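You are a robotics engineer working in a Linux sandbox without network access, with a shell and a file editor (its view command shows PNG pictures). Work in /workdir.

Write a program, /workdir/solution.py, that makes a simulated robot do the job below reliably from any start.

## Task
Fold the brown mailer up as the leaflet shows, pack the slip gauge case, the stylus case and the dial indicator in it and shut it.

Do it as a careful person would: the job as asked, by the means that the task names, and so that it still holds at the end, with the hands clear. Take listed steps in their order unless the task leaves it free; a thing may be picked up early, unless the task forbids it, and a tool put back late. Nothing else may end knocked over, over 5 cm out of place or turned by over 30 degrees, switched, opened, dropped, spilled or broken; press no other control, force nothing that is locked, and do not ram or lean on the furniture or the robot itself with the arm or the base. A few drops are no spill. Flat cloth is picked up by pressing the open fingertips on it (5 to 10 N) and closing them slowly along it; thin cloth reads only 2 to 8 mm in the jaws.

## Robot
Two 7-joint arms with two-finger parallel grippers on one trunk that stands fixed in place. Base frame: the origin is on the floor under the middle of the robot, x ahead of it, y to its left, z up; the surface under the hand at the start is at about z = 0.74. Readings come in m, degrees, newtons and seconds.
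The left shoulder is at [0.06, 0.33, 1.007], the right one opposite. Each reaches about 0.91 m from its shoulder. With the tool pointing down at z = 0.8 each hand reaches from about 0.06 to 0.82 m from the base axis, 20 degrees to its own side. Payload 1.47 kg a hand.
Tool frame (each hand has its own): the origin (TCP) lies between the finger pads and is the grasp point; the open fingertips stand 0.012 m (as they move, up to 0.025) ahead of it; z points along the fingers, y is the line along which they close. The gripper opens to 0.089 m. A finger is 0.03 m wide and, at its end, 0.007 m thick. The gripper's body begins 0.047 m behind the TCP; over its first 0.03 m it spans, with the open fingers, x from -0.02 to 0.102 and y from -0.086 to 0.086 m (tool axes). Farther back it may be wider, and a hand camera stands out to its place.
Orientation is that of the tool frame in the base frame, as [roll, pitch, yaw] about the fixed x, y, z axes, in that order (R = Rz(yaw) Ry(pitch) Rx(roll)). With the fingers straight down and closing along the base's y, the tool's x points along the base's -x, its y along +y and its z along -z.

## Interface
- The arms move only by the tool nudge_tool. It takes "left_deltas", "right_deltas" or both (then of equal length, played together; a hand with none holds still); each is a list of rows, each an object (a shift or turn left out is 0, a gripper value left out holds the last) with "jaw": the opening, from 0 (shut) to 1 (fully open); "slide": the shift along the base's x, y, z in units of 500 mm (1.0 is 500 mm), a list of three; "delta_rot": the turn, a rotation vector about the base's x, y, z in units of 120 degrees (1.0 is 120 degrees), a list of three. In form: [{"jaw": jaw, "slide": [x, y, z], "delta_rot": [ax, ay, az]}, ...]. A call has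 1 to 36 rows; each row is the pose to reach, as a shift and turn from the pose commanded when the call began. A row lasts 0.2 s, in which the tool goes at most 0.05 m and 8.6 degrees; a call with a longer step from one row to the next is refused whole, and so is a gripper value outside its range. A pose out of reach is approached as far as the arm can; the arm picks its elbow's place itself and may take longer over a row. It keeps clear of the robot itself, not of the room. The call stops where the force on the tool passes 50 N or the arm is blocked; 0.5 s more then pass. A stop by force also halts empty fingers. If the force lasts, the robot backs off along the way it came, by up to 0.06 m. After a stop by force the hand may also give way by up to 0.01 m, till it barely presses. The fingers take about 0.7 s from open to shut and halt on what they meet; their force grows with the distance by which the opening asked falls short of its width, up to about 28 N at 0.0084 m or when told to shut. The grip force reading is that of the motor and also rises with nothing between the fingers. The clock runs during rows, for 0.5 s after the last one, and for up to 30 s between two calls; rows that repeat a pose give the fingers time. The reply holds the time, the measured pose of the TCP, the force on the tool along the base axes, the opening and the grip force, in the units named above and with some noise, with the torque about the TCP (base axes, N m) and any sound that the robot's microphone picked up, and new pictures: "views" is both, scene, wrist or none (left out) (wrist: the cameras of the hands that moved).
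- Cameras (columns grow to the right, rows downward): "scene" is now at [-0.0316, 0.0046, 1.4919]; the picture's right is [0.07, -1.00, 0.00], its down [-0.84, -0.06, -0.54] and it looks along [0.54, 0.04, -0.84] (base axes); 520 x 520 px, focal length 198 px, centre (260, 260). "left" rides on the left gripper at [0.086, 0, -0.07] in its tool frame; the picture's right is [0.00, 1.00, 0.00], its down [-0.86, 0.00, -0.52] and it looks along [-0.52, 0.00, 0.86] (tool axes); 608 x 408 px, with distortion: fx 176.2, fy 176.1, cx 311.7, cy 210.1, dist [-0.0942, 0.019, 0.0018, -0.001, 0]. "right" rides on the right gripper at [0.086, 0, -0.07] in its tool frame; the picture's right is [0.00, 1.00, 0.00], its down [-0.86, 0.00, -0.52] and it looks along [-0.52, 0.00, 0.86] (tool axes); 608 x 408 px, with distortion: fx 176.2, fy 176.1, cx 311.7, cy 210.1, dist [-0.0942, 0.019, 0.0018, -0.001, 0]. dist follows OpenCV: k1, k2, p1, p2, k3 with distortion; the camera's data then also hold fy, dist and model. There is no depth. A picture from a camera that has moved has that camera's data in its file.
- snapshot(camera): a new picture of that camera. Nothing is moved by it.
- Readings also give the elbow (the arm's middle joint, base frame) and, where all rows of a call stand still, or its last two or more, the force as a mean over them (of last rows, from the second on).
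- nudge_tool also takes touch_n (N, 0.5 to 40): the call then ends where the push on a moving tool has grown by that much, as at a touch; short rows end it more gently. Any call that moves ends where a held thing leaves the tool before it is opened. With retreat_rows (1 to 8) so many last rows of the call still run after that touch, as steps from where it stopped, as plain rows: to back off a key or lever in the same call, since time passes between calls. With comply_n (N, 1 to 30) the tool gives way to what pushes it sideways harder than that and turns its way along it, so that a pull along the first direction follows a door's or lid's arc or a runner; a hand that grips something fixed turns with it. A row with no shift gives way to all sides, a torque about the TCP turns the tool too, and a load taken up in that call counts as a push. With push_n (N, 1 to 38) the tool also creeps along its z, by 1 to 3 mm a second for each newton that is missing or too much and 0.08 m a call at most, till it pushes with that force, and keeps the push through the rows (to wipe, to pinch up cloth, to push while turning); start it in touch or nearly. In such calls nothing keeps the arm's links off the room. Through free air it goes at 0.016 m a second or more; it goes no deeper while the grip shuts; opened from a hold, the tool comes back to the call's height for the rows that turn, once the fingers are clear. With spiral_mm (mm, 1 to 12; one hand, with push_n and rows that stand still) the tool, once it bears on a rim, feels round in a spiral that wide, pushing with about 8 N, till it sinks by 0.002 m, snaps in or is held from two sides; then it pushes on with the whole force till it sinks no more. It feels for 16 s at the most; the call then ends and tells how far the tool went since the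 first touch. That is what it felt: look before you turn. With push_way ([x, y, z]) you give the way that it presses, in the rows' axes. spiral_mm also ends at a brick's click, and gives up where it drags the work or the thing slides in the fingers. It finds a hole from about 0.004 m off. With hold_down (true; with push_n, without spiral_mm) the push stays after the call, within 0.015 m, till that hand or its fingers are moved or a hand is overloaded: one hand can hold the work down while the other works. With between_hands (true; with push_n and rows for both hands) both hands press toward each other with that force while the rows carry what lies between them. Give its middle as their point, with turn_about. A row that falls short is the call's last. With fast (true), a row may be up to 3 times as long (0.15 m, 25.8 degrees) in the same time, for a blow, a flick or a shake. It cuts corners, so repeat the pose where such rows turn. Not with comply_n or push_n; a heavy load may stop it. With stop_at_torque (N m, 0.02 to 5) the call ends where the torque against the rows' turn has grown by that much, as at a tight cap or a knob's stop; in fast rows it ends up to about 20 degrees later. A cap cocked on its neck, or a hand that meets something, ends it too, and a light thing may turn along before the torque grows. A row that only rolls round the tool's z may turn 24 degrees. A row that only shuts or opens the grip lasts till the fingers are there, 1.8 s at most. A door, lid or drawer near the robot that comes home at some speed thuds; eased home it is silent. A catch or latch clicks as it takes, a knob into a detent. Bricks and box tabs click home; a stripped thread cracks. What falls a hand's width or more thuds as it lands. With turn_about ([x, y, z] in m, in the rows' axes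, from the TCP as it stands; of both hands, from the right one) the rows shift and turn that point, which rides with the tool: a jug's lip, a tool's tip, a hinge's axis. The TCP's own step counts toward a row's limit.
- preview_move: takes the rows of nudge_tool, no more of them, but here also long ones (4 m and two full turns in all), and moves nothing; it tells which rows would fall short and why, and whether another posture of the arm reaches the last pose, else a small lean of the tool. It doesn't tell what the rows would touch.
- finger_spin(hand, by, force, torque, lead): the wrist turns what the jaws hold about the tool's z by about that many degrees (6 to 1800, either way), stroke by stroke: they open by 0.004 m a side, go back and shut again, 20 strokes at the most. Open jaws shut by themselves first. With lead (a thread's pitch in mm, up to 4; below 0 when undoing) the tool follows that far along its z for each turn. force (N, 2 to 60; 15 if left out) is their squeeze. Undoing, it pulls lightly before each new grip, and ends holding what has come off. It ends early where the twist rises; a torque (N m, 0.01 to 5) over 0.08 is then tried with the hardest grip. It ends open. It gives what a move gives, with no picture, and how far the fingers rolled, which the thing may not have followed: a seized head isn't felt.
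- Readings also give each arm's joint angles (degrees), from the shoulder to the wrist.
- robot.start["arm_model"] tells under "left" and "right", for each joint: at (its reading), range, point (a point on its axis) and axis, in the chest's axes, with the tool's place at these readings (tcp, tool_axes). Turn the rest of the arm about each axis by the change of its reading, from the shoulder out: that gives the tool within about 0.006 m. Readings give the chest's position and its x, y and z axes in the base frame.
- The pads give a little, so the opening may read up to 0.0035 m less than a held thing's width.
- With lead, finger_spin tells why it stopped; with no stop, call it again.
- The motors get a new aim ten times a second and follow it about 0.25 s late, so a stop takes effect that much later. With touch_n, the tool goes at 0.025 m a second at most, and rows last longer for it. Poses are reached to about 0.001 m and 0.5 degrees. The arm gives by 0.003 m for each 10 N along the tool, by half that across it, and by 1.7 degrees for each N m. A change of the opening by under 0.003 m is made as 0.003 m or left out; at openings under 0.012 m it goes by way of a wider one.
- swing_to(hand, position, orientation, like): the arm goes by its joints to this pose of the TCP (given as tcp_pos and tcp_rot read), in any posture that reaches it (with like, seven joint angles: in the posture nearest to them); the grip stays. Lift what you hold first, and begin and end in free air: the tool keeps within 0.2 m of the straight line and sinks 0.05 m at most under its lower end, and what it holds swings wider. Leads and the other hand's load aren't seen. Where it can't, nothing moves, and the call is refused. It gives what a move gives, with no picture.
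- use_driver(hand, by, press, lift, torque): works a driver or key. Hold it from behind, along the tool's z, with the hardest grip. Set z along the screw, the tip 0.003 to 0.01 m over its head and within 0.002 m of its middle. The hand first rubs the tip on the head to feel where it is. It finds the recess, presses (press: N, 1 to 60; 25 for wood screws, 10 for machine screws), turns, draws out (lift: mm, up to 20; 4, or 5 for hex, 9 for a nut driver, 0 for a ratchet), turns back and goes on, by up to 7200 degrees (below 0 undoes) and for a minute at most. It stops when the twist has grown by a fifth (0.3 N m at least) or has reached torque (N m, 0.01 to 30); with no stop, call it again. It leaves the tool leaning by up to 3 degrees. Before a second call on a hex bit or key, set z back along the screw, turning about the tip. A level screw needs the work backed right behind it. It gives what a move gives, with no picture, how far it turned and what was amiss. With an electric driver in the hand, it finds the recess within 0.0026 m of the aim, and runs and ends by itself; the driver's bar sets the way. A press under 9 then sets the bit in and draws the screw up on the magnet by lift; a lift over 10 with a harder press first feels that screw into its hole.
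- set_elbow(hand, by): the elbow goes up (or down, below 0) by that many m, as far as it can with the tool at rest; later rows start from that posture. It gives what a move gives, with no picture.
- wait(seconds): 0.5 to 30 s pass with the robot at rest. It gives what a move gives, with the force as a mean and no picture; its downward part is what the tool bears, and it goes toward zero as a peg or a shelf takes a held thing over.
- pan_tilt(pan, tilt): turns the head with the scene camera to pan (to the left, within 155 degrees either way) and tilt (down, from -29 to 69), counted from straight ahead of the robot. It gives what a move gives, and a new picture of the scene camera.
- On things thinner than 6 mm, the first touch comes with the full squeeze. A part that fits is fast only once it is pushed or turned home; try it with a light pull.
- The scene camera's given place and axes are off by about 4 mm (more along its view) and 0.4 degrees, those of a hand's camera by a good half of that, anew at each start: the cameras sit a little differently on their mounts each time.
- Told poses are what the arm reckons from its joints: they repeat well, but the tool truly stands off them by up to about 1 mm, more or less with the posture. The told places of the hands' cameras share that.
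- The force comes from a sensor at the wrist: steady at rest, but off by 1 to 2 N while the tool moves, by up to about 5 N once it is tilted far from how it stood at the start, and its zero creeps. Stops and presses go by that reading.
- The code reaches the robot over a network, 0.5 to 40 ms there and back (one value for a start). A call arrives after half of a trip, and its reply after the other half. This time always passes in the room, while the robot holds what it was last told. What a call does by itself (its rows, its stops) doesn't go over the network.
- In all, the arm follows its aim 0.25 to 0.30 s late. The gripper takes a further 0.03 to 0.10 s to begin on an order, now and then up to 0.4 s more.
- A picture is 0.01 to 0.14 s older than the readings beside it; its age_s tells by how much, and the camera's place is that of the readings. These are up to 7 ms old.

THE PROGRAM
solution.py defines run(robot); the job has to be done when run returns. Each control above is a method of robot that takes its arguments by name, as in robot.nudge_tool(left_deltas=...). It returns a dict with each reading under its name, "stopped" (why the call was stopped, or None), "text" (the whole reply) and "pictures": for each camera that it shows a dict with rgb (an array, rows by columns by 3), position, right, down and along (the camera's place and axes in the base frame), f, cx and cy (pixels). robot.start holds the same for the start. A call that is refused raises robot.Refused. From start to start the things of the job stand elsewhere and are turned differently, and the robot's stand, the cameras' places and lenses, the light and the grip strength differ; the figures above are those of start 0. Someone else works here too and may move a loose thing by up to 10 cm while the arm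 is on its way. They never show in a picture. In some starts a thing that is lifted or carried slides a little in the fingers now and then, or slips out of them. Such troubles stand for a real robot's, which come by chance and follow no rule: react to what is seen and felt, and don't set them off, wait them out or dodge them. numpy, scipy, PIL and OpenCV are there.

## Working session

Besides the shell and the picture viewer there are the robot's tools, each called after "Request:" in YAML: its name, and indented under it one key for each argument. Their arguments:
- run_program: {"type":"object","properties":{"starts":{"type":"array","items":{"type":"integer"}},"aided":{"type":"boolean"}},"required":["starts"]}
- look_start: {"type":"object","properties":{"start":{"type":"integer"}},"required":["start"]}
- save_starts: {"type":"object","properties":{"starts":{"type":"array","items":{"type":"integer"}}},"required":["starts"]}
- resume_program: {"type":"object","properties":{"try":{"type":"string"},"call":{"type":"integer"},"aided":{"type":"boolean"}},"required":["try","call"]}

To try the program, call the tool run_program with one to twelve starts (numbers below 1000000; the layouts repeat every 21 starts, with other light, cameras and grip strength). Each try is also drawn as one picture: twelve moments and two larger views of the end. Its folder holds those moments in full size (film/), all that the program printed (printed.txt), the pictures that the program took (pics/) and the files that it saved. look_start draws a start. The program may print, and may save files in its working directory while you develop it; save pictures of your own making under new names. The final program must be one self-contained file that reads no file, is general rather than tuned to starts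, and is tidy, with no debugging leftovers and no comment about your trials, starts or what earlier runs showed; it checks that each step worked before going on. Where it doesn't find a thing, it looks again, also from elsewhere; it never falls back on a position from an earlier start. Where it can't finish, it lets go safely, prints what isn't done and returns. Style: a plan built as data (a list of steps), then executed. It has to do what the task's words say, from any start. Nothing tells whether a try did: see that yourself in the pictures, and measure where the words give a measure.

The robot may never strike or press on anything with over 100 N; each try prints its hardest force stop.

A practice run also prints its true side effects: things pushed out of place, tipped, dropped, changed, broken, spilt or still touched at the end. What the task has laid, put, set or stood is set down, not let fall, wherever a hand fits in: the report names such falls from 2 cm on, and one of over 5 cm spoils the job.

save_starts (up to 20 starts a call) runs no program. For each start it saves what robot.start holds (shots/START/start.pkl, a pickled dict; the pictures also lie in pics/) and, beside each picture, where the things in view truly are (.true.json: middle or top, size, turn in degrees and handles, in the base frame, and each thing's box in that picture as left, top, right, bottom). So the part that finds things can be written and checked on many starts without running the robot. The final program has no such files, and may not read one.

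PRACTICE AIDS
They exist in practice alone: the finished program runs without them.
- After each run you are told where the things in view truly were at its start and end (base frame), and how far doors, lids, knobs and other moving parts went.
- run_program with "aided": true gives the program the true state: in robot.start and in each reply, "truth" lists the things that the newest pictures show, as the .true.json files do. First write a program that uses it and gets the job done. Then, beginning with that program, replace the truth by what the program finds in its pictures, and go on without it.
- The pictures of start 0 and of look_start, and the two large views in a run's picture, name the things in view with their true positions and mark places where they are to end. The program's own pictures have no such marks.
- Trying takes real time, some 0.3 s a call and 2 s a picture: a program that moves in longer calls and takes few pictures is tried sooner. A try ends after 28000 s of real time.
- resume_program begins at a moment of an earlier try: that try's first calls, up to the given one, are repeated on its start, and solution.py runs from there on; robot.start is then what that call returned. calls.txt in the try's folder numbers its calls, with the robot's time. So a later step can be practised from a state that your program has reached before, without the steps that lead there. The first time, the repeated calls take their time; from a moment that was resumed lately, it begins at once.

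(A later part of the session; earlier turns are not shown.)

```bash
cd /workdir; sed -n 1,400p src/e_job.py
```

```text
# ---------------------------------------------------------------- the job

SQUARE = -90.0
PIVOT = np.array([0., 30, 0])
SLIP = 0.6
ELBOW_ROOM = rectangle(-380, 390, -190, 150), rectangle(0, 390, 150, 285)
LOOKOUTS = ((420, 220, 330), (560, 330, 300), (380, 420, 280), (600, 150, 330))
EASY_REACH = 650
NEARLY_UPRIGHT = 88.5
PACKING_LEAN = 10
LID_TILT = 55


class Job:
    def __init__(self, robot):
        self.arms, self.eyes = Arms(robot), Eyes(robot)
        self.place = self.site = self.chart = None
        self.folds = {name: 0 for name in PANELS}
        self.lying = {}
        self.packed = []

    # -------- moving in the mailer's frame

    @property
    def axes(self):
        return turn(UP, self.place[2])

    def at(self, tip, R, opening=0., on=np.eye(4)):
        """The point that puts the fingertips there, in the mailer's frame as moved by on."""
        T = lying(self.place) @ on
        R = T[:3, :3] @ R
        return carry(T, tip) - R[:, 2] * tips_ahead(opening), R, opening

    def panel(self, name, **folds):
        return folded({**self.folds, **{key.replace('_', ' '): angle for key, angle in folds.items()}})[name]

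    def tip(self, hand):
        p, R = self.arms.pose(hand)
        return carry(np.linalg.inv(lying(self.place)), p + R[:, 2] * tips_ahead(self.arms.opening(hand)))

    def shifted(self, hand, by, jaw=None):
        return self.arms.goal[hand][0] + self.axes @ np.asarray(by, float), None, jaw

    def moved(self, hand, T):
        p, R = self.arms.goal[hand]
        return carry(T, p), T[:3, :3] @ R, None

    def go(self, hand, *points, **options):
        return self.arms.move({hand: points}, **options)

    def press(self, hand, force, way=-UP, rows=5, **options):
        self.go(hand, *[STAY] * rows, push_n=force, push_way=(self.axes @ unit(way)).tolist(), **options)

    def hold_down(self, hand, spot, R, force=22):
        low = CARD + 15 * abs(R[2, 0]) + 4 * abs(R[2, 1])
        self.go(hand, self.at([*spot, low + 30], R), self.at([*spot, low + 2], R))
        self.go(hand, self.at([*spot, low - 5], R), touch_n=3, step=1.4)
        self.press(hand, force, hold_down=True, rows=3)

    def lift(self, *hands, by=45):
        self.arms.move({hand: [self.shifted(hand, by * UP), STAY] for hand in hands})
        self.arms.sync(*hands)

    def vantage(self, hand):
        return self.at([SIDE[hand] * 145, -60, 180], from_front(0) @ turn(UP, 15 * SIDE[hand]), FULL)

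    def aside(self, hand):
        return self.at([SIDE[hand] * 290, -40, 200], from_front(0) @ turn(UP, 35 * SIDE[hand]), FULL)

    def elbows_up(self):
        for hand in HANDS:
            self.arms.swing(hand, 'elbow up', self.lookout(hand, *LOOKOUTS[0])[1])

    def recentre(self, hand):
        """Draws the mailer, which that hand holds, to the work place."""
        self.go(hand, self.moved(hand, lying(self.site) @ np.linalg.inv(lying(self.place))), step=15)
        self.place = self.site.copy()

    # -------- looking

    def parts(self):
        return mailer_parts(self.place, self.folds)

    def locate(self, views, free=()):
        """Finds the mailer and the angles of the free folds in the views; tells whether they bear that out."""
        def shape(values):
            return mailer_parts(values[:3], {**self.folds, **dict(zip(free, values[3:]))})

        def guesses():
            angles = [self.folds[name] for name in free]
            if self.place is not None:
                yield [[*self.place, *angles]]
                yield [[*self.place, angle, *angles[1:]] for angle in range(0, 100, 15) if free]
                yield [[*place, *angles] for place in search_mailer(views, self.folds, self.place, (125, 125, 40))]
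            yield [[*place, *angles] for place in search_mailer(views, self.folds, (560, -40, 0), (200, 275, 180))]
        for group in filter(None, guesses()):
            fits = [fit(views, shape, guess, [12, 12, 5] + [8] * len(free)) for guess in group]
            values, doubt = max(fits, key=lambda found: merit(views, shape(found[0])))
            agree, against = votes(views, shape(values))
            dbg('  fit', len(group), values.round(1), doubt.round(1), agree, against)  #D
            if agree > 50 and agree > 3.5 * against and doubt[:3].max() < 2:
                self.place = np.array([*values[:2], wrapped(values[2])])
                self.folds.update(zip(free, values[3:]))
                return True
        return False

    def look(self, *hands, free=()):
        """Looks at the mailer from above with these hands, and again from higher up if it isn't found."""
        self.arms.move({hand: [self.vantage(hand), STAY] for hand in hands})
        views = self.eyes.views(*hands)
        if not self.locate(views, free):
            self.arms.move({hand: [self.shifted(hand, [SIDE[hand] * 60, -30, 110]), STAY] for hand in hands})
            views = self.eyes.views('scene', *hands)
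            require(self.locate(views, free), 'the mailer is not to be seen in the state that it should be in')
        st(self, 'looked', look=True)  #D
        return views

    def note_items(self, views, names):
        """Notes where these things lie; gives those that the views don't show."""
        found = {name: find_item(views, ITEMS[name], self.parts()) for name in names}
        self.lying.update({name: place for name, place in found.items() if place is not None})
        dbg('  items', {n[:4]: None if p is None else p.round() for n, p in found.items()})  #D
        return [name for name, place in found.items() if place is None]

    def lookout(self, hand, x, y, height):
        return np.array([x, -SIDE[hand] * y, TABLE + height]), turn(UP, -15 * SIDE[hand]) @ DOWN, FULL

    def seek(self, name):
        for lookout in LOOKOUTS:
            self.arms.move({hand: [self.shifted(hand, [0, 0, max(0, 280 - self.tip(hand)[2])]), self.lookout(hand, *lookout), STAY]
                            for hand in HANDS})
            if not self.note_items(self.eyes.views('scene', *HANDS), [name]):
                return
        raise Trouble(f'the {name} is not to be seen')

    def survey(self):
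        """Finds the blank, the things to pack and a work place that is clear of the leaflet."""
        views = [View(picture, camera, self.eyes.casts, self.eyes.mounts) for camera, picture in self.arms.robot.start['pictures'].items()]
        self.elbows_up()
        for lookout in LOOKOUTS:
            self.arms.move({hand: [self.lookout(hand, *lookout), STAY] for hand in HANDS})
            fresh = self.eyes.views('scene', *HANDS)
            views += fresh
            if self.locate(fresh):
                break
        require(self.place is not None, 'the blank is not to be seen')
        self.eyes.calibrate(fresh, self.place)
        st(self, 'surveyed', look=True)  #D
        for name in self.note_items(fresh, ITEMS):
            self.seek(name)
        self.chart = Chart(views)
        self.chart.add(self.parts() + [ITEMS[name].parts(place)[0] for name, place in self.lying.items()])
        needed = at_height(np.vstack([filling(rectangle(-420, 420, -60, 155), 15), filling(rectangle(-170, 170, 155, 260), 15),
                                      filling(rectangle(-105, 105, 260, 330), 15)]), 0)
        sites = [np.array([x, y, SQUARE]) for x in range(460, 531, 5) for y in range(-120, 41, 10) if x > self.chart.front + 75]
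        require(sites, 'the table is too far away')
        self.site = min(sites, key=lambda site: length((site[:2] - (495, -10)) * (1, 0.6))
                        + 20 * (~self.chart.free(carry(lying(site), needed))).sum())
        dbg('site', self.site, self.chart.front, (~self.chart.free(carry(lying(self.site), needed))).sum())  #D

    # -------- making room and sliding the blank to the work place

    def route(self):
        """The places through which the blank slides to the work place, the way round that keeps clear of the leaflet."""
        start, end = (carry(lying(place), PIVOT)[:2] for place in (self.place, self.site))
        short = wrapped(self.site[2] - self.place[2])
        routes = []
        for by in (short, short - np.sign(short) * 360) if abs(short) > 120 else (short,):
            shares = np.linspace(0, 1, 25)
            yaws = self.place[2] + by * shares
            routes.append(np.array([[*(start + (end - start) * share - (turn(UP, yaw) @ PIVOT)[:2]), yaw] for share, yaw in zip(shares, yaws)]))

        def hindrances(route):
            specks = np.vstack([part for place in route for part in mailer_parts(place, {}, SPECKS)])
            return (~self.chart.free(specks[specks[:, 0] > self.chart.front + 10])).sum() + 0.2 * np.ptp(route[:, 2])
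        return min(routes, key=hindrances)

    def taken(self):
        """Points of the table that the blank or the hands are going to sweep."""
        room = at_height(np.vstack([filling(zone, 25) for zone in ELBOW_ROOM]), 0)
        swept = [part for place in self.route()[::2] for part in mailer_parts(place, {}, SPECKS)]
        return np.vstack([carry(lying(self.site), room), *swept])[:, :2]

    def in_the_way(self, name, taken):
        item = ITEMS[name]
        outline = np.vstack([item.outline, [item.stem, 0]])
        corners = carry(lying(self.lying[name]), at_height(outline, 0))[:, :2]
        return np.linalg.norm(corners[:, None] - taken, axis=2).min() < 20 or length(self.from_shoulder(self.lying[name])) > EASY_REACH

    def hand_for(self, place):
        return 'left' if place[1] > self.site[1] else 'right'

    def from_shoulder(self, place):
        return place[:2] - self.arms.links[self.hand_for(place)].points[1, :2]

    def park(self, name, taken):
        """Sets the thing down at the nearest spot that is out of the way."""
        spots = lattice(np.arange(max(self.chart.front + 60, 380), 720, 15), np.arange(self.chart.right + 50, self.chart.left - 50, 10))
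        around = at_height(filling(rectangle(-45, 90, -45, 45), 15), 0)
        others = [place[:2] for other, place in self.lying.items() if other != name]
        spots = [spot for spot in spots if np.linalg.norm(taken - spot, axis=1).min() > 68 and length(self.from_shoulder(spot)) < EASY_REACH - 15
                 and all(length(spot - other) > 115 for other in others) and self.chart.free(around + [*spot, 0]).all()]
        require(spots, f'there is no room to put the {name} aside')
        spot = min(spots, key=lambda spot: length(spot - self.lying[name][:2]) + 0.5 * length(spot - (520, 0)))
        hand, flipped, lean = self.pick(name, outward=True)
        place = np.array([*spot, -SIDE[hand] * 55])
        above, near, lowest = (self.grip(name, place, lean, height) for height in (26, 7, -4))
        self.go(hand, self.shifted(hand, 26 * UP), *self.round_to(hand, above), near, step=30)
        self.set_down(hand, name, lowest, 8)
        self.lying[name] = place + (0, 0, 180 * flipped)
        self.lift(hand, by=70)
        st(self, 'parked')  #D

    def stroke(self):
        """Slides the blank a part of its way under two fingertips, which go further than it does."""
        route = self.route()
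        start, end = (carry(lying(place), PIVOT) for place in (route[0], route[-1]))
        by = route[-1, 2] - route[0, 2]
        share = 1 / np.ceil(max(abs(by) / 48, length(end - start) / 70)) / SLIP
        shift, by = (end - start) * share, by * share

        def fingertip(hand, part, height):
            s = SIDE[hand]
            R = aim([0, s * sin(8), -cos(8)], [-cos(20), s * sin(20), 0])
            spot = start + shift * (part - 0.5 * (1 - SLIP)) + turn(UP, by * (part - 0.5)) @ [0, -s * 115, CARD + height]
            return spot - R[:, 2] * tips_ahead(0), R, 0
        parts = np.linspace(0, 1, 2 + int((length(shift) + 2 * abs(by)) / 12))[1:]
        push = dict(push_n=4, push_way=(-UP).tolist())
        self.arms.move({hand: [fingertip(hand, 0, 70), fingertip(hand, 0, 3)] for hand in HANDS})
        self.arms.move({hand: [STAY] * 3 for hand in HANDS}, **push)
        self.arms.move({hand: [(self.arms.goal[hand][0] + fingertip(hand, part, 0)[0] - fingertip(hand, 0, 0)[0], None, None) for part in parts]
                        for hand in HANDS}, **push)
        st(self, 'stroked', True)  #D
        self.lift(*HANDS, by=40)
        centre, yaw = start + shift * SLIP, self.place[2] + by * SLIP
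        self.place = np.array([*(centre - turn(UP, yaw) @ PIVOT)[:2], yaw])

    def make_room(self):
        """Puts aside what is in the way and slides the blank to the work place, looking again after each move."""
        for _ in range(16):
            taken = self.taken()
            blocking = [name for name in ITEMS if self.in_the_way(name, taken)]
            if blocking:
                try:
                    self.park(max(blocking, key=lambda name: abs(self.lying[name][1])), taken)
                except Dropped:
                    self.let_go()
            elif length(self.place[:2] - self.site[:2]) > 20 or abs(wrapped(self.place[2] - SQUARE)) > 6:
                self.stroke()
            else:
                return
            self.arms.move({hand: [*self.round_to(hand, self.lookout(hand, 470, 230, 240)), STAY] for hand in HANDS})
            views = self.eyes.views(*HANDS)
            require(self.locate(views) or self.locate(self.eyes.views('scene', *HANDS)), 'the blank is not to be seen')
            st(self, 'seen', look=True)  #D
            self.note_items(views, ITEMS)
        raise Trouble('the blank does not come to the work place')

    def calibrate(self):
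        """Learns how the hand cameras sit, from views of the blank with each hand turned two ways."""
        for _ in range(3):
            self.elbows_up()
            views = self.look(*HANDS)
            for hand in HANDS:
                s, other = SIDE[hand], OTHER[hand]
                self.arms.move({hand: [self.at([s * 10, 30, 170], aim(-UP, [-s, 0.3, 0]), FULL), STAY, STAY], other: [self.aside(other)]})
                views += self.eyes.views(hand)
                if hand == HANDS[0]:
                    self.arms.move({hand: [self.vantage(hand)]})
            place = self.eyes.calibrate(views, self.place)
            dbg('mounts', self.eyes.mounts, place)  #D
            if place is not None:
                self.place = place
                st(self, 'calibrated', look=True)  #D
                return
            self.make_room()
        raise Trouble('the views of the blank do not agree')

    # -------- the front and back walls

    def raise_front_wall(self):
        """Buckles the front wall up by its edge while the floor is held down, and bends it well past upright."""
        x, spot, forward = -30, (-15, 42), np.array([0., 1, 0])
        R, hold = from_front(0), aim([-0.6 * sin(25), -0.8 * sin(25), -cos(25)], [-0.9, 0.4, 0])
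        edge = np.array([x, -HALF_Y - WALL, 0.4])

        def arc(angle):
            return np.array([0, -WALL * cos(angle), WALL * sin(angle)])

        def behind(angle):
            if angle < 90:
                return self.at([x, -HALF_Y - 15 - MID - WALL * cos(angle), np.interp(angle, (35, 90), (14, 45))], R)
            leaning = from_front(np.interp(angle, (100, 140), (0, 15)))
            return self.at(carry(self.panel('front wall', front_wall=angle), [x, -HALF_Y - 46, 0]) + 15 * leaning[:, 0], leaning)
        for _ in range(3):
            self.arms.move({'right': [self.at([60, 50, 110], hold), self.at([*spot, 50], hold)],
                            'left': [self.at(edge + [-70, -30, 110], R), self.at(edge - 24 * forward + 50 * UP, R)]})
            st(self, 'ready', True)  #D
            self.hold_down('right', spot, hold)
            if self.folds['front wall'] < 20:
                self.go('left', self.at(edge - 20 * forward + 3 * UP, R), self.at(edge - 19 * forward + UP, R), self.at(edge - 18 * forward, R))
                self.go('left', self.at(edge - 8 * forward, R), touch_n=2, step=1.4)
                self.press('left', 13, forward)
                st(self, 'push')  #D
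                for first, last in ((0, 12), (12, 27), (27, 45), (45, 66)):
                    self.go('left', *[self.shifted('left', arc(angle) - arc(first)) for angle in np.linspace(first, last, 5)[1:]],
                            push_n=13, push_way=(self.axes @ -unit(arc((first + last) / 2 - 5))).tolist())
                st(self, 'arc')  #D
                self.go('left', self.shifted('left', [0, -20, -4]), self.shifted('left', [0, -42, -6]), STAY, step=12)
                self.arms.sync('left')
                self.place[:2] += (self.axes @ (self.tip('right') - [*spot, 0]))[:2]
            self.go('left', self.at(edge - 18 * forward + 14 * UP, R), *[behind(angle) for angle in np.linspace(35, 137, 11)])
            st(self, 'over')  #D
            self.go('left', *[behind(angle) for angle in (120, 100, 80, 60)], self.at([x, -125, 95], R), step=25)
            self.lift('right', by=70)
            self.folds['front wall'] = 66
            self.look(*HANDS, free=['front wall'])
            if self.folds['front wall'] > 52:
                return
        raise Trouble('the front wall does not stay up')

    def wall_pinch(self, hand, depth, opening):
        s = SIDE[hand]
        R = aim([-s * sin(20), cos(20), 0], [-s * cos(20), -sin(20), 0])
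        return self.at([s * 35, -HALF_Y - WALL + depth, MID], R, opening, self.panel('front wall'))

    def take_front_wall(self, hand, angle=None):
        """Pinches the front wall, sets it to that angle and draws the mailer to the work place."""
        for _ in range(3):
            self.go(hand, self.wall_pinch(hand, -40, 30), self.wall_pinch(hand, 28, 30))
            self.go(hand, self.wall_pinch(hand, 28, 0))
            st(self, 'pinched', True)  #D
            if 1.5 < self.arms.opening(hand) < 6:
                self.place, self.folds['front wall'] = self.site.copy(), angle or self.folds['front wall']
                self.go(hand, self.wall_pinch(hand, 28, 0), step=15)
                st(self, 'brought', True)  #D
                return
            self.leave_front_wall(hand)
            self.look(hand, free=['front wall'])
        raise Trouble('the front wall is not between the fingers')

    def leave_front_wall(self, hand, angle=None):
        self.folds['front wall'] = angle or self.folds['front wall']
        self.go(hand, self.wall_pinch(hand, 28, 0), *[self.wall_pinch(hand, 28, 30)] * 3, self.wall_pinch(hand, -30, 30))

    def tilted(self, hand, angle):
        """The point at which that hand has rolled the mailer onto the edge on its own side."""
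        s = SIDE[hand]
        return self.moved(hand, about(carry(lying(self.place), [s * HALF_X, 0, 0]), self.axes @ [0, s, 0], angle))

    def raise_back_wall(self):
        """Gets a finger under the lid and bends the back wall well past upright while the blank is held down."""
        def behind(angle):
            R = from_side(1, np.interp(angle, (12, 32), (66, 88)))
            on = self.panel('back wall', back_wall=angle)
            face = on[:3, 2]
            return self.at(carry(on, [100, HALF_Y + 145, 0]) - R[:, 0] * 15 * np.clip(face[2] * 4, -1, 1) - R[:, 1] * 5 * np.sign(face @ R[:, 1]), R)
        low = from_side(1, 66)
        for _ in range(3):
            if self.folds['back wall'] < 25:
                self.go('right', self.at([220, 60, 150], from_side(1, 30)))
                self.take_front_wall('left')
                self.go('right', self.at([200, 205, 80], low), self.at([170, 205, 18], low))
                st(self, 'beside', True)  #D
                self.go('left', self.tilted('left', 12))
                self.go('right', self.at([100, 205, 18], low))
                st(self, 'under')  #D
                self.leave_front_wall('left')
                self.go('left', self.at([-30, -10, 90], from_side(-1, 10)))
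                self.hold_down('left', (-30, -10), from_side(-1, 10))
                st(self, 'hold', True)  #D
                self.go('right', *[behind(angle) for angle in (15, 25, 35, 45, 55, 64, 73, 82, 90, 80, 70, 60, 50, 38)])
                st(self, 'eased')  #D
                self.lift('left', by=100)
            else:
                p, R, _ = behind(self.folds['back wall'] - 20)
                self.go('right', self.at([260, 0, 170], from_side(1, 40)), (p + self.axes @ [110, 0, 0], R, 0), (p, R, 0))
            self.go('left', self.at([-187, -10, 100], from_side(-1, 42)))
            self.hold_down('left', (-187, -10), from_side(-1, 42), 28)
            st(self, 'hold', True)  #D
            self.go('right', *[behind(angle) for angle in (*range(55, 136, 10), 141, 146, 150)])
            st(self, 'bent', True)  #D
            self.arms.wait(7)
            self.go('right', *[behind(angle) for angle in np.linspace(140, 70, 10)])
            self.go('right', self.shifted('right', [110, 10, 0]), self.at([240, 0, 170], from_side(1, 45)))
            self.lift('left', by=100)
            self.folds['back wall'] = 78
            self.look(*HANDS, free=['back wall', 'front wall'])
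            if self.folds['back wall'] > 68:
                return
        raise Trouble('the back wall does not stay up')

    # -------- the ears

    def fold_ear(self, hand, wall):
        """Pushes the ear in from behind, then squeezes it flat against its wall so that it springs back to square.

        At the back wall the hand comes in tipped forward, so that its camera passes in front of the lid's wing.
```

```bash
cd /workdir; sed -n 401,771p src/e_job.py
```

```text
        Tells whether the fingers felt the ear on the wall.
        """
        s, w = SIDE[hand], {'front': -1, 'back': 1}[wall]
        on = folded({f'{wall} wall': 89})[f'{wall} wall']
        R = aim([-s * sin(68), -w * cos(68), 0], [-s * cos(68), w * sin(68), 0])

        def go(first, *legs):
            self.go(hand, *[self.at([s * (EAR_CREASE + out), w * (HALF_Y + 32), MID + (inner + outer) / 2],
                                    turn([1, 0, 0], tipped * (w > 0)) @ R, inner - outer, on) for out, inner, outer, tipped in ramp(first, *legs)])
        go((85, -28, -28, 0), (1, 85, -28, -28, 0), (1, 45, -28, -28, 0), (2, 45, 0, 0, 0), (1, 41, 13, 13, 5), (1, 32, 25, 25, 10),
           (3, 20, 33, 33, 14), (3, 18, 38, -24, 14), (1, 18, 38, -24, 14), (2, -7, 38, -24, 14), (3, -7, 38, -5, 14))
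        st(self, 'backed', True)  #D
        go((-7, 38, -5, 14), (2, -25, 36, -4, 12), (6, -25, 4.5, -1.5, 0), (6, -25, 4.5, -1.5, 0))
        st(self, 'squeezed'); dbg(self.arms.opening(hand), self.arms.last[hand + '_gripper_force'])  #D
        felt = self.arms.opening(hand) > 6.6
        go((-25, 4.5, -1.5, 0), (6, -25, 36, -2.5, 5), (2, -7, 38, -4, 10), (2, 30, 38, -7, 10), (2, 85, 38, -7, 0))
        return felt

    def fold_ears(self, hand):
        """Folds both ears on that side while the other hand holds the front wall upright."""
        self.go(hand, self.at([SIDE[hand] * 230, -60, 140], from_side(SIDE[hand], 35)))
        self.take_front_wall(OTHER[hand], 88)
        for wall in ('front', 'back'):
            require(self.fold_ear(hand, wall) or self.fold_ear(hand, wall), f'the {hand} {wall} ear does not fold')
            self.folds[f'{hand} {wall} ear'] = 93
        self.go(hand, self.at([SIDE[hand] * 210, -20, 130], from_side(SIDE[hand], 45)))

    def change_hands(self):
        self.leave_front_wall('left', 68)
        self.look(*HANDS, free=['front wall', 'back wall'])

    def square_up(self):
        """Pinches the two left ears together, with both walls leaning alike, and pushes them down till the walls stand.

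        The walls stop a little short of upright, for the side walls have to pass between them.
        """
        R, arm = from_front(18), 60
        self.folds['front wall'] = 76
        self.go('right', self.wall_pinch('right', 28, 0))
        self.look('left', free=['back wall'])
        rest = self.folds['front wall'] = self.folds['back wall'] - 1

        def pinch(height, opening):
            return self.at(np.array([-EAR_CREASE, 3, 11 + arm * cos(rest)]) - R[:, 2] * height, R, opening)
        self.arms.move({'right': [self.wall_pinch('right', 28, 0)], 'left': [pinch(90, 30)]})
        self.go('left', pinch(0, 30))
        st(self, 'astride', True); fine(self)  #D
        self.go('left', pinch(0, 0))
        require(1.5 < self.arms.opening('left') < 8, 'the left ears are not between the fingers')
        self.go('right', *[(None, None, 30)] * 3, self.wall_pinch('right', -30, 30))
        lowest = self.tip('left')[2] - arm * (cos(rest) - cos(NEARLY_UPRIGHT))
        fine(self)  #D
        for _ in range(12):
            left = self.tip('left')[2] - lowest
            if left < 0.6 or self.arms.force('left')[2] > 25:
                break
            self.go('left', self.shifted('left', -max(0.8 * left, 1.2) * UP), STAY, step=2)
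            fine(self)  #D
        self.press('left', 1, rows=8)
        self.folds.update({'front wall': NEARLY_UPRIGHT, 'back wall': NEARLY_UPRIGHT})
        fine(self)  #D
        self.look('right', free=['back wall'])
        require(self.folds['back wall'] > 84, 'the walls do not come upright')
        self.recentre('left')

    # -------- the side walls

    def side_pinch(self, hand, x, z, lean, opening):
        """The point that puts the inner fingertip x out from the middle and z up."""
        s = SIDE[hand]
        R = aim([-s * sin(lean), 0, -cos(lean)], [0, -1, 0])
        return self.at([s * (x + opening / 2 * cos(lean)), -25, z - opening / 2 * sin(lean)], R, opening)

    def roll_side(self, hand):
        """Raises the side wall, rolls it over the ears and snaps it in, while the other hand holds the box."""
        holder = OTHER[hand]

        def pinch(*values):
            return self.side_pinch(hand, *values)

        def rising(angle, r=116):
            return pinch(HALF_X + r * cos(angle) + 7 * sin(angle), MID + r * sin(angle) - 7 * cos(angle), np.interp(angle, (6, 25), (42, 60)), 0)

        def rolling(angle, opening=None):
            reach = np.interp(angle, (110, 150), (38, 47))
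            crease, r = (HALF_X, reach + 6.7) if angle < 90 else (91.6, reach)
            x, z = crease - r * sin(angle) + MID * cos(angle), MID + WALL + r * cos(angle) + MID * sin(angle)
            lean = np.interp(angle, (0, 90, 130, 155), (60, 45, 20, -3))
            return pinch(x, z, lean, opening or max(np.interp(angle, (0, 60, 70), (60, 66, 0)), (100.3 - x) / cos(lean)))

        def closing(x, z, lean):
            return pinch(x, z, lean, (100.3 - 38 * sin(lean) - x) / cos(lean))
        self.arms.swing(hand, 'elbow out', pinch(255, 70, 40, 0)[1])
        self.go(hand, pinch(265, 150, 40, 0), pinch(255, 50, 40, 0), pinch(250, 8, 40, 0))
        st(self, 'beside', True)  #D
        level = (*self.arms.goal[holder], None)
        self.go(holder, self.tilted(holder, 9))
        self.go(hand, pinch(218, 6, 40, 0), pinch(214, 20, 42, 0))
        self.go(holder, level)
        st(self, 'level')  #D
        self.go(hand, *[rising(angle) for angle in np.linspace(14, 50, 5)], *[rising(*row) for row in ramp((50, 116), (5, 90, 110))])
        st(self, 'risen', True)  #D
        self.go(hand, *[rolling(0, opening) for opening in range(10, 61, 10)], *[rolling(angle) for angle in np.linspace(10, 110, 15)])
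        st(self, 'roll110')  #D
        self.go(hand, *[rolling(angle) for angle in np.linspace(117, 155, 7)], closing(66, 17, -5), closing(61, 8, -8))
        st(self, 'deep', True)  #D
        self.go(hand, *[closing(*row) for row in ramp((61, 8, -8), (4, 73, 8.5, -8), (6, 83, 9.5, -5), (4, 91, 10, 0))], *[(None, None, 0)] * 2)
        st(self, 'closed')  #D
        require(6 < self.arms.opening(hand) < 14, f'the {hand} wall does not fold down inside')
        self.folds.update({f'{hand} outer wall': 90, f'{hand} wall top': 93, f'{hand} inner wall': 86})

    def seat_tabs(self, hand):
        """Presses on top of the side wall till its tabs click home."""
        s, R = SIDE[hand], from_front(0)
        self.go(hand, *[(None, None, 26)] * 2, self.at([s * 95, -20, 85], R, 26))
        for y, force in ((-20, 24), (15, 30), (-30, 30)):
            self.go(hand, self.at([s * 95, y, 85], R), STAY, self.at([s * 95, y, 72], R))
            self.press(hand, force, rows=6)
            st(self, 'pressed')  #D
            self.lift(hand, by=35)
            if self.arms.clicks >= 2 * sum(self.folds[f'{side} outer wall'] > 0 for side in HANDS):
                return
        raise Trouble(f'the tabs of the {hand} wall do not click home')

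    def take_side(self, hand):
        self.go(hand, self.side_pinch(hand, 82, 90, 0, 26), self.side_pinch(hand, 82, 35, 0, 26), (None, None, 0))
        st(self, 'side held', True)  #D
        require(6 < self.arms.opening(hand) < 14, f'the {hand} wall is not between the fingers')

    def leave_side(self, hand):
        self.go(hand, *[(None, None, 24)] * 2, self.shifted(hand, [0, -25 * (self.tip(hand)[2] < 20), 85]))

    # -------- packing

    def grip(self, name, place, lean, above=0, opening=0):
        """The point for a grip across the thing, as it lies at that place, with the camera opposite its x."""
        R = turn(UP, place[2]) @ aim([sin(lean), 0, -cos(lean)], [-1, 0, 0])
        return np.array([*place[:2], TABLE + 2.4 + 15 * abs(sin(lean)) + above]) + R[:, 2] * (2 - tips_ahead(ITEMS[name].width)), R, opening

    def pick(self, name, outward=False):
        """Takes the thing from the table, with the fingers leaning as for packing or else outward, for a longer reach.

        Gives the hand, whether the thing's x points to the camera, and the lean.
        """
        item = ITEMS[name]
        wide = min(FULL, item.width + 26)
        for _ in range(6):
            place = self.lying[name]
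            hand, arm = self.hand_for(place), self.from_shoulder(place)
            s, heading = SIDE[hand], np.degrees(np.arctan2(arm[1], arm[0]))
            yaw = heading - s * (110 + wrapped(-s * (place[2] - heading) - 110, 180))
            lean = np.interp(length(arm), (600, 700), (5, 18)) * cos(yaw - heading) if outward else PACKING_LEAN
            hover = place[:2] - unit(arm) * max(0, length(arm) - 690)
            self.go(hand, *self.detour(hand, self.grip(name, (*hover, yaw), lean, 70, FULL)), STAY)
            seen = fit_item(self.eyes.views(hand), item, place)
            dbg('  hover', name, place.round(), None if seen is None else seen.round(1), truth_item(self, name), self.arms.joints(hand).round())  #D
            if seen is None:
                self.seek(name)
                continue
            self.lying[name] = seen
            yaw += wrapped(seen[2] - yaw, 180)
            if length(seen[:2] - place[:2]) > 25 or -s * (yaw - heading) < 10:
                continue
            above, near, lowest = (self.grip(name, (*seen[:2], yaw), lean, height, wide) for height in (40, 17, 0))
            self.go(hand, above, near)
            if self.go(hand, lowest, touch_n=4, step=5):
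                self.go(hand, (None, None, 0))
                st(self, 'gripped')  #D
                if abs(self.arms.opening(hand) - item.width) < 6:
                    self.arms.carried = {hand: item.width}
                    return hand, abs(wrapped(seen[2] - yaw)) > 90, lean
            self.go(hand, *[(None, None, wide)] * 2, self.shifted(hand, 60 * UP))
        raise Trouble(f'the {name} does not come into the fingers')

    def detour(self, hand, point):
        """Points that take the hand high enough over the table, and round the standing lid, to that point."""
        height = max(self.arms.goal[hand][0][2], TABLE + 110)
        points = [self.arms.goal[hand][0]]
        if self.folds['back wall'] and max(points[0][0], point[0][0]) > self.place[0]:
            points.append(carry(lying(self.place), [SIDE[hand] * 280, -30, 0]))
        over = np.array([*point[0][:2], max(point[0][2], TABLE + 110)]), *point[1:]
        return [(np.array([*p[:2], height]), None, None) for p in points] + self.round_to(hand, over) + [point]

    def round_to(self, hand, point):
        """Points that take the hand to that point, turning the way that keeps the wrist off its stop."""
        p, R = self.arms.goal[hand]
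        midway = (np.array([*(p + point[0])[:2] / 2, point[0][2]]), turn(UP, -SIDE[hand] * 100) @ DOWN, None)
        return [midway, point] if length(twist(point[1], R)) > 140 else [point]

    def set_down(self, hand, name, lowest, slack):
        """Lowers the thing till it bears, and opens the fingers by slack."""
        self.go(hand, lowest, touch_n=3, step=2.5)
        st(self, 'set')  #D
        self.arms.carried = {}
        self.go(hand, *[(None, None, ITEMS[name].width + slack)] * 3)

    def pack(self, name):
        """Sets the thing down in the middle part of the box, then pushes it aside to leave room for the next."""
        item = ITEMS[name]
        for _ in range(4):
            hand = self.hand_for(self.lying[name])
            self.go(OTHER[hand], self.aside(OTHER[hand]))
            self.look(hand)
            try:
                hand, flipped, _ = self.pick(name)
                s, y = SIDE[hand], 4 + (0 if not item.stem else 5 if flipped else -9)

                def held(x, y, above, lean=0):
                    p, R, _ = self.grip(name, (*carry(lying(self.place), [x, y, 0])[:2], self.place[2] - SQUARE), PACKING_LEAN, above)
                    T = about(p + R[:, 2] * 20, self.axes[:, 1], lean)
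                    return carry(T, p), T[:3, :3] @ R, None
                self.go(hand, self.shifted(hand, 28 * UP), *self.round_to(hand, held(s * 260, -30, 28)), held(s * 170, -15, 28), held(s * 160, -15, 84),
                        held(item.berth, -10, 84, item.lean), held(item.berth, y, 65, item.lean), held(item.berth, y, 26, item.lean), step=30)
                st(self, 'inside', True)  #D
                self.set_down(hand, name, held(item.berth, y, -1, item.lean), 7)
            except Dropped:
                self.let_go()
                self.seek(name)
                continue
            del self.lying[name]
            if item.shove:
                R, side = from_front(PACKING_LEAN), item.berth - item.width / 2 - 15
                self.go(hand, self.shifted(hand, 22 * UP), self.at([side, y, 32], R), STAY, self.at([side, y, 11], R))
                self.go(hand, self.at([item.shove - item.width / 2 - 8, y, 11], R), step=7)
                st(self, 'shoved')  #D
                self.go(hand, self.shifted(hand, [-4, 0, 3]))
            self.go(hand, self.shifted(hand, [0, -15, 90]))
            self.packed.append(name)
            dbg('  packed', name, truth_item(self, name, True))  #D
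            return
        raise Trouble(f'the {name} keeps slipping out of the fingers')

    # -------- the lid

    def centre_box(self):
        self.look(*HANDS, free=['lid'])
        if length(self.place[:2] - self.site[:2]) > 15 or abs(self.place[2] - SQUARE) > 4:
            self.take_side('left')
            self.recentre('left')
            self.leave_side('left')
            self.look(*HANDS, free=['lid'])

    def wing_pinch(self, hand, wing, lid, opening, above=0, lead=0):
        s = SIDE[hand]
        on = folded({'back wall': 89, 'lid': lid, f'{hand} wing': wing})[f'{hand} wing']
        return self.at([s * (WING_CREASE + 30), LID_CREASE + 80 + above, MID], aim([0, -1, 0], [s * cos(lead), 0, sin(lead)]), opening, on)

    def fold_wings(self):
        """Pinches both wings from above, folds them in and tilts the lid by them till they are between the side walls."""
        lead = 50

        def go(*rows):
            self.arms.move({hand: [self.wing_pinch(hand, *row) for row in rows] for hand in HANDS})
        for _ in range(3):
            self.centre_box()
            lid = self.folds['lid']
            for hand in HANDS:
                self.arms.swing(hand, 'over the wing', self.wing_pinch(hand, 0, lid, 66, 0, lead)[1])
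            bite = [(angle, lid, CARD + 1 + 30 * sin(lead - angle) / cos(lead - angle), 0, lead - angle) for angle in np.linspace(0, lead, 9)]
            go((0, lid, 66, 130, lead), (0, lid, 66, 45, lead))
            st(self, 'over', True)  #D
            go((0, lid, 66, 0, lead), (0, lid, 52, 0, lead), *bite[:4])
            go(*bite[4:], (lead, lid, 0))
            st(self, 'pinched')  #D
            if all(1.5 < self.arms.opening(hand) < 6 for hand in HANDS):
                go(*ramp((lead, lid, 0), (6, 96, lid, 0), (3, 96, lid, 0), (4, 96, 28, 0), (2, 91, 42, 0), (2, 91, LID_TILT, 0)))
                st(self, 'tilted', True)  #D
                self.folds.update({'lid': LID_TILT, 'left wing': 89, 'right wing': 89})
                return
            go(*bite[::-1], (0, lid, 66, 130, lead))
            self.elbows_up()
        raise Trouble('the wings do not come between the fingers')

    def leave_wing(self, hand):
        self.go(hand, *[self.wing_pinch(hand, 89, LID_TILT, 16)] * 3, self.wing_pinch(hand, 89, LID_TILT, 16, 45))
        self.go(hand, self.shifted(hand, [SIDE[hand] * 70, 20, 70]))

    def tuck_pinch(self, lid, tuck, opening, out=0):
        on = folded({'back wall': 89, 'lid': lid, 'tuck': tuck})['tuck']
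        return self.at([58 + out, TUCK_CREASE + 36, MID], aim([-1, 0, 0], [0, -1, 0]), opening, on)

    def take_tuck(self):
        """The right hand goes from its wing to the tuck flap, so that the lid is held all the time."""
        self.leave_wing('right')
        self.arms.swing('right', 'level', self.tuck_pinch(LID_TILT, 0, 40)[1])
        self.go('right', self.tuck_pinch(LID_TILT, 0, 40, 120), self.tuck_pinch(LID_TILT, 0, 40))
        st(self, 'astride', True)  #D
        self.go('right', self.tuck_pinch(LID_TILT, 0, 0))
        require(1.5 < self.arms.opening('right') < 6, 'the tuck flap is not between the fingers')
        self.leave_wing('left')

    def straddle(self, lid, tuck, on_lid, on_tuck, gap=0, back=0):
        """The point with one fingertip on the lid and one on the tuck flap, that far from the crease between them."""
        moved = folded({'back wall': 89, 'lid': lid, 'tuck': tuck})
        top = carry(moved['lid'], [-25, TUCK_CREASE - on_lid, 0])
        front = carry(moved['tuck'], [-25, TUCK_CREASE + on_tuck, -gap])
        return self.at((top + front) / 2 + np.array([0, -0.3, 1]) * back, aim(np.cross(top - front, [1, 0, 0]), [-1, 0, 0]), length(top - front))

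    def fold_tuck(self):
        """The right hand creases the tuck flap and leaves it, with the lid, in the fork of the left hand."""
        lid = LID_TILT
        self.arms.swing('left', 'camera out', self.straddle(lid, 0, 45, 30, 3)[1])
        self.go('left', *[self.straddle(lid, 0, 45, 30, 3, back) for back in (70, 10, 0)])
        st(self, 'straddled', True)  #D
        for angles in ([*np.linspace(8, 88, 11), 88, 88, 88], np.linspace(80, 40, 6)):
            self.arms.move({'right': [self.tuck_pinch(lid, angle, 0) for angle in angles],
                            'left': [self.straddle(lid + 2, angle, 45, 32, 4) for angle in angles]})
            st(self, 'folded', True)  #D
        self.go('right', *[self.tuck_pinch(lid + 1, 40, 24)] * 3)
        self.go('right', self.tuck_pinch(lid + 1, 40, 24, 70))

    def shut(self):
        """While the right hand holds the box, the left one guides the tuck flap in and presses the lid home."""
        def on_lid(angle, lean, opening):
            tip = carry(folded({'back wall': 89, 'lid': angle})['lid'], [-25, TUCK_CREASE - 48, 0])
            return self.at(tip - np.array([0, cos(lean), sin(lean)]) * opening / 2, aim([0, sin(lean), -cos(lean)], [-1, 0, 0]), opening)
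        hold = aim([-sin(68), 0, -cos(68)], [0, 1, 0])
        self.go('right', self.at([130, 10, 100], hold), self.at([115, 10, 84], hold), self.at([94.5, 10, 77], hold))
        self.press('right', 15, rows=3, hold_down=True)
        st(self, 'held', True)  #D
        self.go('left', *[self.straddle(*row) for row in ramp((LID_TILT + 2, 40, 45, 32), (10, LID_TILT, 130, 50, 42))])
        st(self, 'tucked', True)  #D
        self.go('left', *[self.straddle(*row) for row in ramp((LID_TILT, 130, 50, 42), (5, 69, 126, 50, 40))])
        st(self, 'entered', True)  #D
        self.go('left', *[on_lid(*row) for row in ramp((70, 25, 44), (2, 70, 18, 64), (4, 73, -10, 70))])
        st(self, 'turned', True)  #D
        self.go('left', *[on_lid(angle, -10, 70) for angle in (78, 83, 88)])
        self.press('left', 10, rows=15)
        st(self, 'pressed')  #D
        self.lift('right', by=80)
        self.lift('left', by=80)
        self.folds.update({'lid': 91, 'tuck': 89})
        self.arms.move({hand: [self.shifted(hand, [SIDE[hand] * 90, -20, 60]), STAY] for hand in HANDS})
        require(self.locate(self.eyes.views('scene', *HANDS), ['lid']) and self.folds['lid'] > 85, 'the lid does not stay shut')
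        st(self, 'end', look=True)  #D

    def let_go(self):
        """Sets down what a hand carries, opens the fingers a little and takes both hands up and out of the way."""
        for hand in list(self.arms.carried):
            self.arms.carried = {}
            self.go(hand, self.shifted(hand, -max(self.tip(hand)[2] - 3, 0) * UP), touch_n=3, step=5)
        self.arms.sync(*HANDS)
        self.arms.move({hand: [(None, None, min(FULL, self.arms.opening(hand) + 16))] * 3 for hand in HANDS})
        self.arms.move({hand: [(self.arms.goal[hand][0] + UP * max(0, TABLE + 200 - self.arms.goal[hand][0][2]), None, None)] for hand in HANDS})
        self.arms.sync(*HANDS)


PLAN = [
    ('find the blank and the things to pack', Job.survey),
    ('make room and slide the blank to the work place', Job.make_room),
    ('calibrate the hand cameras', Job.calibrate),
    ('fold the front wall up', Job.raise_front_wall),
    ('fold the back wall up', Job.raise_back_wall),
    ('fold the right ears in', Job.fold_ears, 'right'),
    ('let go of the front wall', Job.change_hands),
    ('fold the left ears in', Job.fold_ears, 'left'),
    ('set the walls square', Job.square_up),
    ('roll the right wall over its ears', Job.roll_side, 'right'),
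    ('click the right tabs home', Job.seat_tabs, 'right'),
    ('take hold of the right wall', Job.take_side, 'right'),
    ('let go of the left ears', Job.leave_side, 'left'),
    ('roll the left wall over its ears', Job.roll_side, 'left'),
    ('click the left tabs home', Job.seat_tabs, 'left'),
    ('let go of the right wall', Job.leave_side, 'right'),
    ('bring the elbows up', Job.elbows_up),
    *[(f'pack the {name}', Job.pack, name) for name in ITEMS],
    ('fold the wings in', Job.fold_wings),
    ('take hold of the tuck flap', Job.take_tuck),
    ('fold the tuck flap', Job.fold_tuck),
    ('shut the lid', Job.shut),
]
```

```bash
cd /workdir; cat src/f_run.py src/z_dev.py src/mk.sh; cat dev/sum.py; cat src/t_loc.py src/t_show.py; ls runs | tail -20
```

```text
def run(robot):
    job = Job(robot)
    for index, (words, step, *arguments) in enumerate(PLAN):
        if skip(job, index, words): continue  #D
        try:
            step(job, *arguments)
        except (Trouble, robot.Refused) as trouble:
            failed(job)  #D
            print(f'Could not {words}: {trouble}.')
            print('Not done:', '; '.join(later[0] for later in PLAN[index:]) + '.')
            try:
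                job.let_go()
            except (Trouble, robot.Refused) as further:
                print(f'Could not take the hands away: {further}.')
            return
    print('The mailer is folded, packed and shut.')


# ---- development only
import time, pickle, base64, zlib, traceback
np.set_printoptions(precision=2, suppress=True, linewidth=200)
_LOG = open('log.txt', 'w'); _T0 = time.time(); _TRUTH = {}; _CALLS = [0]
RESUME = None
STOP_AT = None
def dbg(*a):
    _LOG.write(' '.join(str(x) for x in a) + '\n'); _LOG.flush()
def _things(rep):
    return {x['name']: x for x in rep.get('truth') or []}
class Spy:
    def __init__(s, robot):
        s._r = robot; s.Refused = robot.Refused; s.start = dict(robot.start); s.truth = _things(robot.start)
        if RESUME: s.start.update(RESUME['model']); _CALLS[0] = RESUME['call']
    def __getattr__(s, name):
        def call(**k):
            _CALLS[0] += 1
            r = getattr(s._r, name)(**k)
            if r.get('truth'): s.truth = _things(r); _TRUTH.update(s.truth)
            if name == 'snapshot' and r.get('truth'): open('truths.txt', 'a').write(repr((_CALLS[0], k['camera'], r['truth'])) + '\n')
            return r
        return call
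def truth_item(j, name, inbox=False):
    t = j.arms.robot.truth.get(name)
    if not t: return None
    c = np.array(t['centre']) * 1000; yaw = t['yaw']
    if ITEMS[name].stem: c = c + [-13 * sin(yaw), 13 * cos(yaw), 0]; yaw -= 90
    if inbox: return carry(np.linalg.inv(lying(j.place)), c).round(), round(wrapped(yaw - j.place[2])), t['tilt']
    return np.array([*c[:2], wrapped(yaw)]).round()
def st(*a, **k):
    try: _st(*a, **k)
    except Exception: dbg('st failed', traceback.format_exc()[-200:])
def _st(j, tag, q=False, look=False):
    a = j.arms; rep = a.last; th = a.robot.truth; m = th.get('brown mailer')
    ab = lambda n: ''.join(w[0] for w in n.split()[2:]) if 'lid' != n[13:] else 'lid'
    f = lambda v, d=0: ','.join(f'{x:.{int(d)}f}' for x in v)
    out = [] if look else [f"{h[0].upper()}({f(j.tip(h))})F({f(j.axes.T @ a.force(h))})w{a.opening(h):.0f}" + (f"q[{f(a.joints(h))}]" if q else '') for h in HANDS]
    if look: out = [f"P({f(j.place, 1)})", ' '.join(f"{k}~{j.folds[k]:.0f}" for k in ('front wall', 'back wall', 'lid') if j.folds[k])]
    box = f"B({f(carry(np.linalg.inv(lying(j.place)), np.array(m['centre']) * 1000), look)};{wrapped(m['yaw'] - j.place[2]):.0f})" + (f"t{m['tilt']}" if m['tilt'] else '') if m else ''
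    known = lambda n, t: abs(t['now'] - j.folds.get(n[13:].replace('lid wing', 'wing').replace('tuck flap', 'tuck'), 0)) < 2.5 and not (look and n[13:] in ('front wall', 'back wall') and t['now'] > 3)
    heard = ' '.join(l for l in rep['text'].split('\n') if l.startswith('heard'))
    dbg(f"{tag} t{rep['t']:.0f}", *out, box, ' '.join(f"{ab(n)}={t['now']:.0f}" for n, t in sorted(th.items()) if 'now' in t and not known(n, t)), heard)
def fine(j, hand='left', names=('front wall', 'back wall')):
    th = j.arms.robot.truth; m = th.get('brown mailer')
    dbg('   fine', j.tip(hand).round(1), (j.axes.T @ j.arms.force(hand)).round(1), round(j.arms.opening(hand), 1), [th.get('brown mailer ' + n, {}).get('now') for n in names], m and carry(np.linalg.inv(lying(j.place)), np.array(m['centre']) * 1000).round(1))
def skip(j, index, words):
    if RESUME and index < RESUME['index']: return True
    if RESUME and index == RESUME['index']:
        s = RESUME['job']
        for k in ('place', 'site', 'folds', 'lying', 'packed'): setattr(j, k, s[k])
        if s['chart']: j.chart = Chart.__new__(Chart); j.chart.__dict__.update(s['chart'])
        j.eyes.casts.update(s['casts']); j.eyes.mounts.update(s['mounts']); j.arms.goal = s['goal']; j.arms.clicks = s['clicks']; j.arms.last = {**s['last'], **j.arms.last}
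    if STOP_AT is not None and index >= STOP_AT: return True
    s = {k: getattr(j, k) for k in ('place', 'site', 'folds', 'lying', 'packed')}
    s.update(chart=j.chart and j.chart.__dict__, casts=j.eyes.casts, mounts=j.eyes.mounts, goal=j.arms.goal, clicks=j.arms.clicks, last={k: v for k, v in j.arms.last.items() if k not in ('pictures', 'truth')})
    state = dict(index=index, call=_CALLS[0], job=s, model={k: j.arms.robot.start[k] for k in ('arm_model', 'chest axes', 'chest position')})
    open('states.txt', 'a').write(f"{index} {_CALLS[0]} {base64.b64encode(zlib.compress(pickle.dumps(state))).decode()}\n")
    dbg(f"== {index} {words} call {_CALLS[0]} t{j.arms.last['t']:.0f} real {time.time() - _T0:.0f}")
    return False
def failed(j):
    dbg('FAILED', traceback.format_exc()[-700:])
    if j.place is not None: st(j, 'failed', True)
    j.eyes.views('scene', *HANDS)
_run = run
def run(robot):
    try: _run(Spy(robot))
    except Exception: dbg(traceback.format_exc()[-1500:]); raise
    dbg('END real', round(time.time() - _T0))
#!/bin/bash
# mk.sh            dev build;   mk.sh RUN INDEX [STOP]  resume build;   mk.sh final
cd /workdir/src
if [ "$1" = final ]; then cat [a-f]_*.py | grep -v '#D$' > ../solution.py
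else cat [a-f]_*.py z_dev.py > ../solution.py
 if [ -n "$2" ]; then l=$(grep -h "^$2 " ../runs/$1*/states.txt | tail -1); echo "RESUME = pickle.loads(zlib.decompress(base64.b64decode('$(echo $l | cut -d' ' -f3)')))" >> ../solution.py; echo "resume $(basename ../runs/$1*) call $(echo $l | cut -d' ' -f2)"; fi
 [ -n "$3" ] && echo "STOP_AT = $3" >> ../solution.py
fi
python3 -m py_compile ../solution.py && rm -rf ../__pycache__; date +%T
"""sum.py RUN [all|STEP..]: anomalies of each try of a run"""
import sys,glob,re
for d in sorted(glob.glob(f'/workdir/runs/{sys.argv[1]}*')):
    try: L=open(d+'/log.txt').read().split('\n')
    except OSError: continue
    print('##',d.split('/')[-1]); step=''; errs=[]; full=sys.argv[2:]; out=[]; fine=''; tb=False; prev=''
    for l in L:
        l=re.sub(r' [lr][bf]e=(89|90|91)\b','',l); q=re.findall(r'q\[([^]]*)\]',l)
        if l.startswith('=='): step=l.split()[1]; continue
        if 'all' in full or step in full: print(step,l[:210]); continue
        l=re.sub(r'q\[[^]]*\]','',l); show=False
        if l.startswith('FAILED'): tb=True
        if l.startswith('failed'): tb=False; show=True
        if tb: show='Trouble:' in l or 'Error' in l or 'Refused' in l
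        if l.startswith('  fit'):
            w=l.split(); show=w[1]!='1' and step!='0' or int(w[-2])<4.5*int(w[-1])
        if l.startswith(('looked','calibrated')):
            m=re.search(r'B\(([^,]*),([^,]*),',l); errs.append(f'{m[1]},{m[2]}' if m else '?')
        if l.startswith('   fine'): fine=re.search(r'\] \S+ (\[[^]]*\])',l)[1]
        if l.startswith(('STOP','  packed','site','END','end','mounts','Traceback','st failed','NOTE')) or 'None' in l and l.startswith(('  hover','  items')): show='left the tool' not in l or step in('1','17','18','19')
        if l.startswith('  astray'):
            v=[float(x) for x in re.search(r'\[([^]]*)\]',l)[1].split()]; show=not(v[2]<-4 and abs(v[0])<5 and abs(v[1])<5)
        if l.startswith(('parked','stroked t')) and step=='1': out.append(l[0])
        F=[[float(x) for x in f.split(',')] for f in re.findall(r'F\(([^)]*)\)',l)]
        if any(max(abs(f[0]),abs(f[1]))>(12 if f[2]>12 or step=='3' else 5) for f in F) or (l.startswith(('over','set ','inside','gripped','shoved')) and step!='3' and any(abs(f[2])>5 for f in F)): show=True
        m=re.search(r'B\(([^,]*),([^,]*),[^;]*;([^)]*)\)',l)
        if m and step not in('0','1') and (max(abs(float(m[1])),abs(float(m[2])))>(12 if step in'34' else 7 if step=='23' else 4) or abs(float(m[3]))>2): show=True
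        if l.startswith('roll110') and not re.search(r'[lr]wt=(9\d|10\d)',l): show=True
        if any(abs(float(x.split(',')[6]))>172 or abs(float(x.split(',')[0]))>170 for x in q): l+=' QLIM'; show=True
        if 'heard' in l and 'click, click' not in l: show=True
        if show: print(step,l[:190])
    print('moves',''.join(out),'walls',fine,'errs',' '.join(errs))
"""shots(run): the snapshots of a try with truth; helpers for offline fits"""
import re,ast,os,pickle,zlib,base64
exec(open('/workdir/src/t_show.py').read().split("if __name__")[0])
np.set_printoptions(precision=1,suppress=True,linewidth=200)
def shots(run):
    d=glob.glob(f'/workdir/runs/{run}*')[0]
    pics=sorted(os.path.basename(p)[:-4] for p in glob.glob(d+'/pics/*.png') if not os.path.basename(p).startswith('000'))
    T=[ast.literal_eval(l) for l in open(d+'/truths.txt')]
    S=[pickle.loads(zlib.decompress(base64.b64decode(l.split()[2]))) for l in open(d+'/states.txt')]
    out=[]
    for (call,cam,truth),pic in zip(T,pics):
        assert pic.endswith(cam),(pic,cam)
        s=[x for x in S if x['call']<call][-1]; nxt=([x for x in S if x['call']>=call]+[s])[0]
        th={x['name']:x for x in truth}; m=th.get('brown mailer')
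        folds={n[13:].replace('lid wing','wing').replace('tuck flap','tuck'):t['now'] for n,t in th.items() if 'now' in t}
        out.append(dict(call=call,cam=cam,pic=pic,step=s['index'],job=s['job'],after=nxt['job'],th=th,folds=folds,place=m and np.array([m['centre'][0]*1000,m['centre'][1]*1000,m['yaw']]),run=run))
    return out
def view(s): return load(s['run'],s['pic'],s['after']['mounts'])
"""t_show.py RUN x y yaw 'folds' pic [pic..]: overlay of votes"""
import json,sys,glob
from PIL import Image
for f in ('a_geometry','b_model','d_vision'): exec(open('/workdir/src/'+f+'.py').read())
def load(run,name,mounts=None):
    d=glob.glob(f'/workdir/runs/{run}*')[0]; p=json.load(open(f'{d}/pics/{name}.json')); p['rgb']=np.array(Image.open(f'{d}/pics/{name}.png').convert('RGB'))
    cam=name.split('_')[1]; v=View(p,cam,{},mounts or {cam:np.zeros(6)}); v.rgb=p['rgb']
    if p.get('dist') is not None:
        L=lambda c:np.array([[v.focal[0],0,c[0]],[0,v.focal[1],c[1]],[0,0,1]])
        v.rgb=cv2.remap(p['rgb'],*cv2.initUndistortRectifyMap(L(v.centre-30),np.array(p['dist'],float),None,L(v.centre),v.tone.shape[::-1],cv2.CV_32FC1),cv2.INTER_LINEAR)
    return v
def overlay(v,parts,levels=CARD_EDGE,k=2,pad=30):
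    px,out,_=v.silhouette(parts); i,o=(sample(v.tone,px+w*out) for w in(-2.5,2.5))
    im=cv2.resize(v.rgb,None,fx=k,fy=k,interpolation=cv2.INTER_CUBIC)
    for p,a,b in zip(px,i,o):
        c=(0,255,0) if a>levels[0] and b<levels[2] else (255,0,0) if a<-.6 else (255,0,255) if b>levels[1]+.8 else (255,255,0)
        cv2.circle(im,tuple(np.round((p+.5)*k-.5).astype(int).tolist()),1,c,-1)
    lo=np.maximum(px.min(0)-pad,0).astype(int)*k; hi=(px.max(0)+pad).astype(int)*k
    return im[lo[1]:hi[1],lo[0]:hi[0]]
def sheet(ims,path='/tmp/o.png'):
    h=max(i.shape[0] for i in ims); Image.fromarray(np.hstack([np.pad(i,((0,h-i.shape[0]),(0,4),(0,0))) for i in ims])).save(path)
if __name__=='__main__':
    parts=mailer_parts([float(x) for x in sys.argv[2:5]],eval(sys.argv[5]))
    sheet([overlay(load(sys.argv[1],n),parts) for n in sys.argv[6:]])
031_start10
032_start10
033_start10
034_start10
035_start10
036_start10
037_start10
038_start0
038_start1
038_start17
038_start6
039_start10
040_start10
041_start10
042_start10
043_start10
044_start10
045_start13
045_start18
045_start4
```

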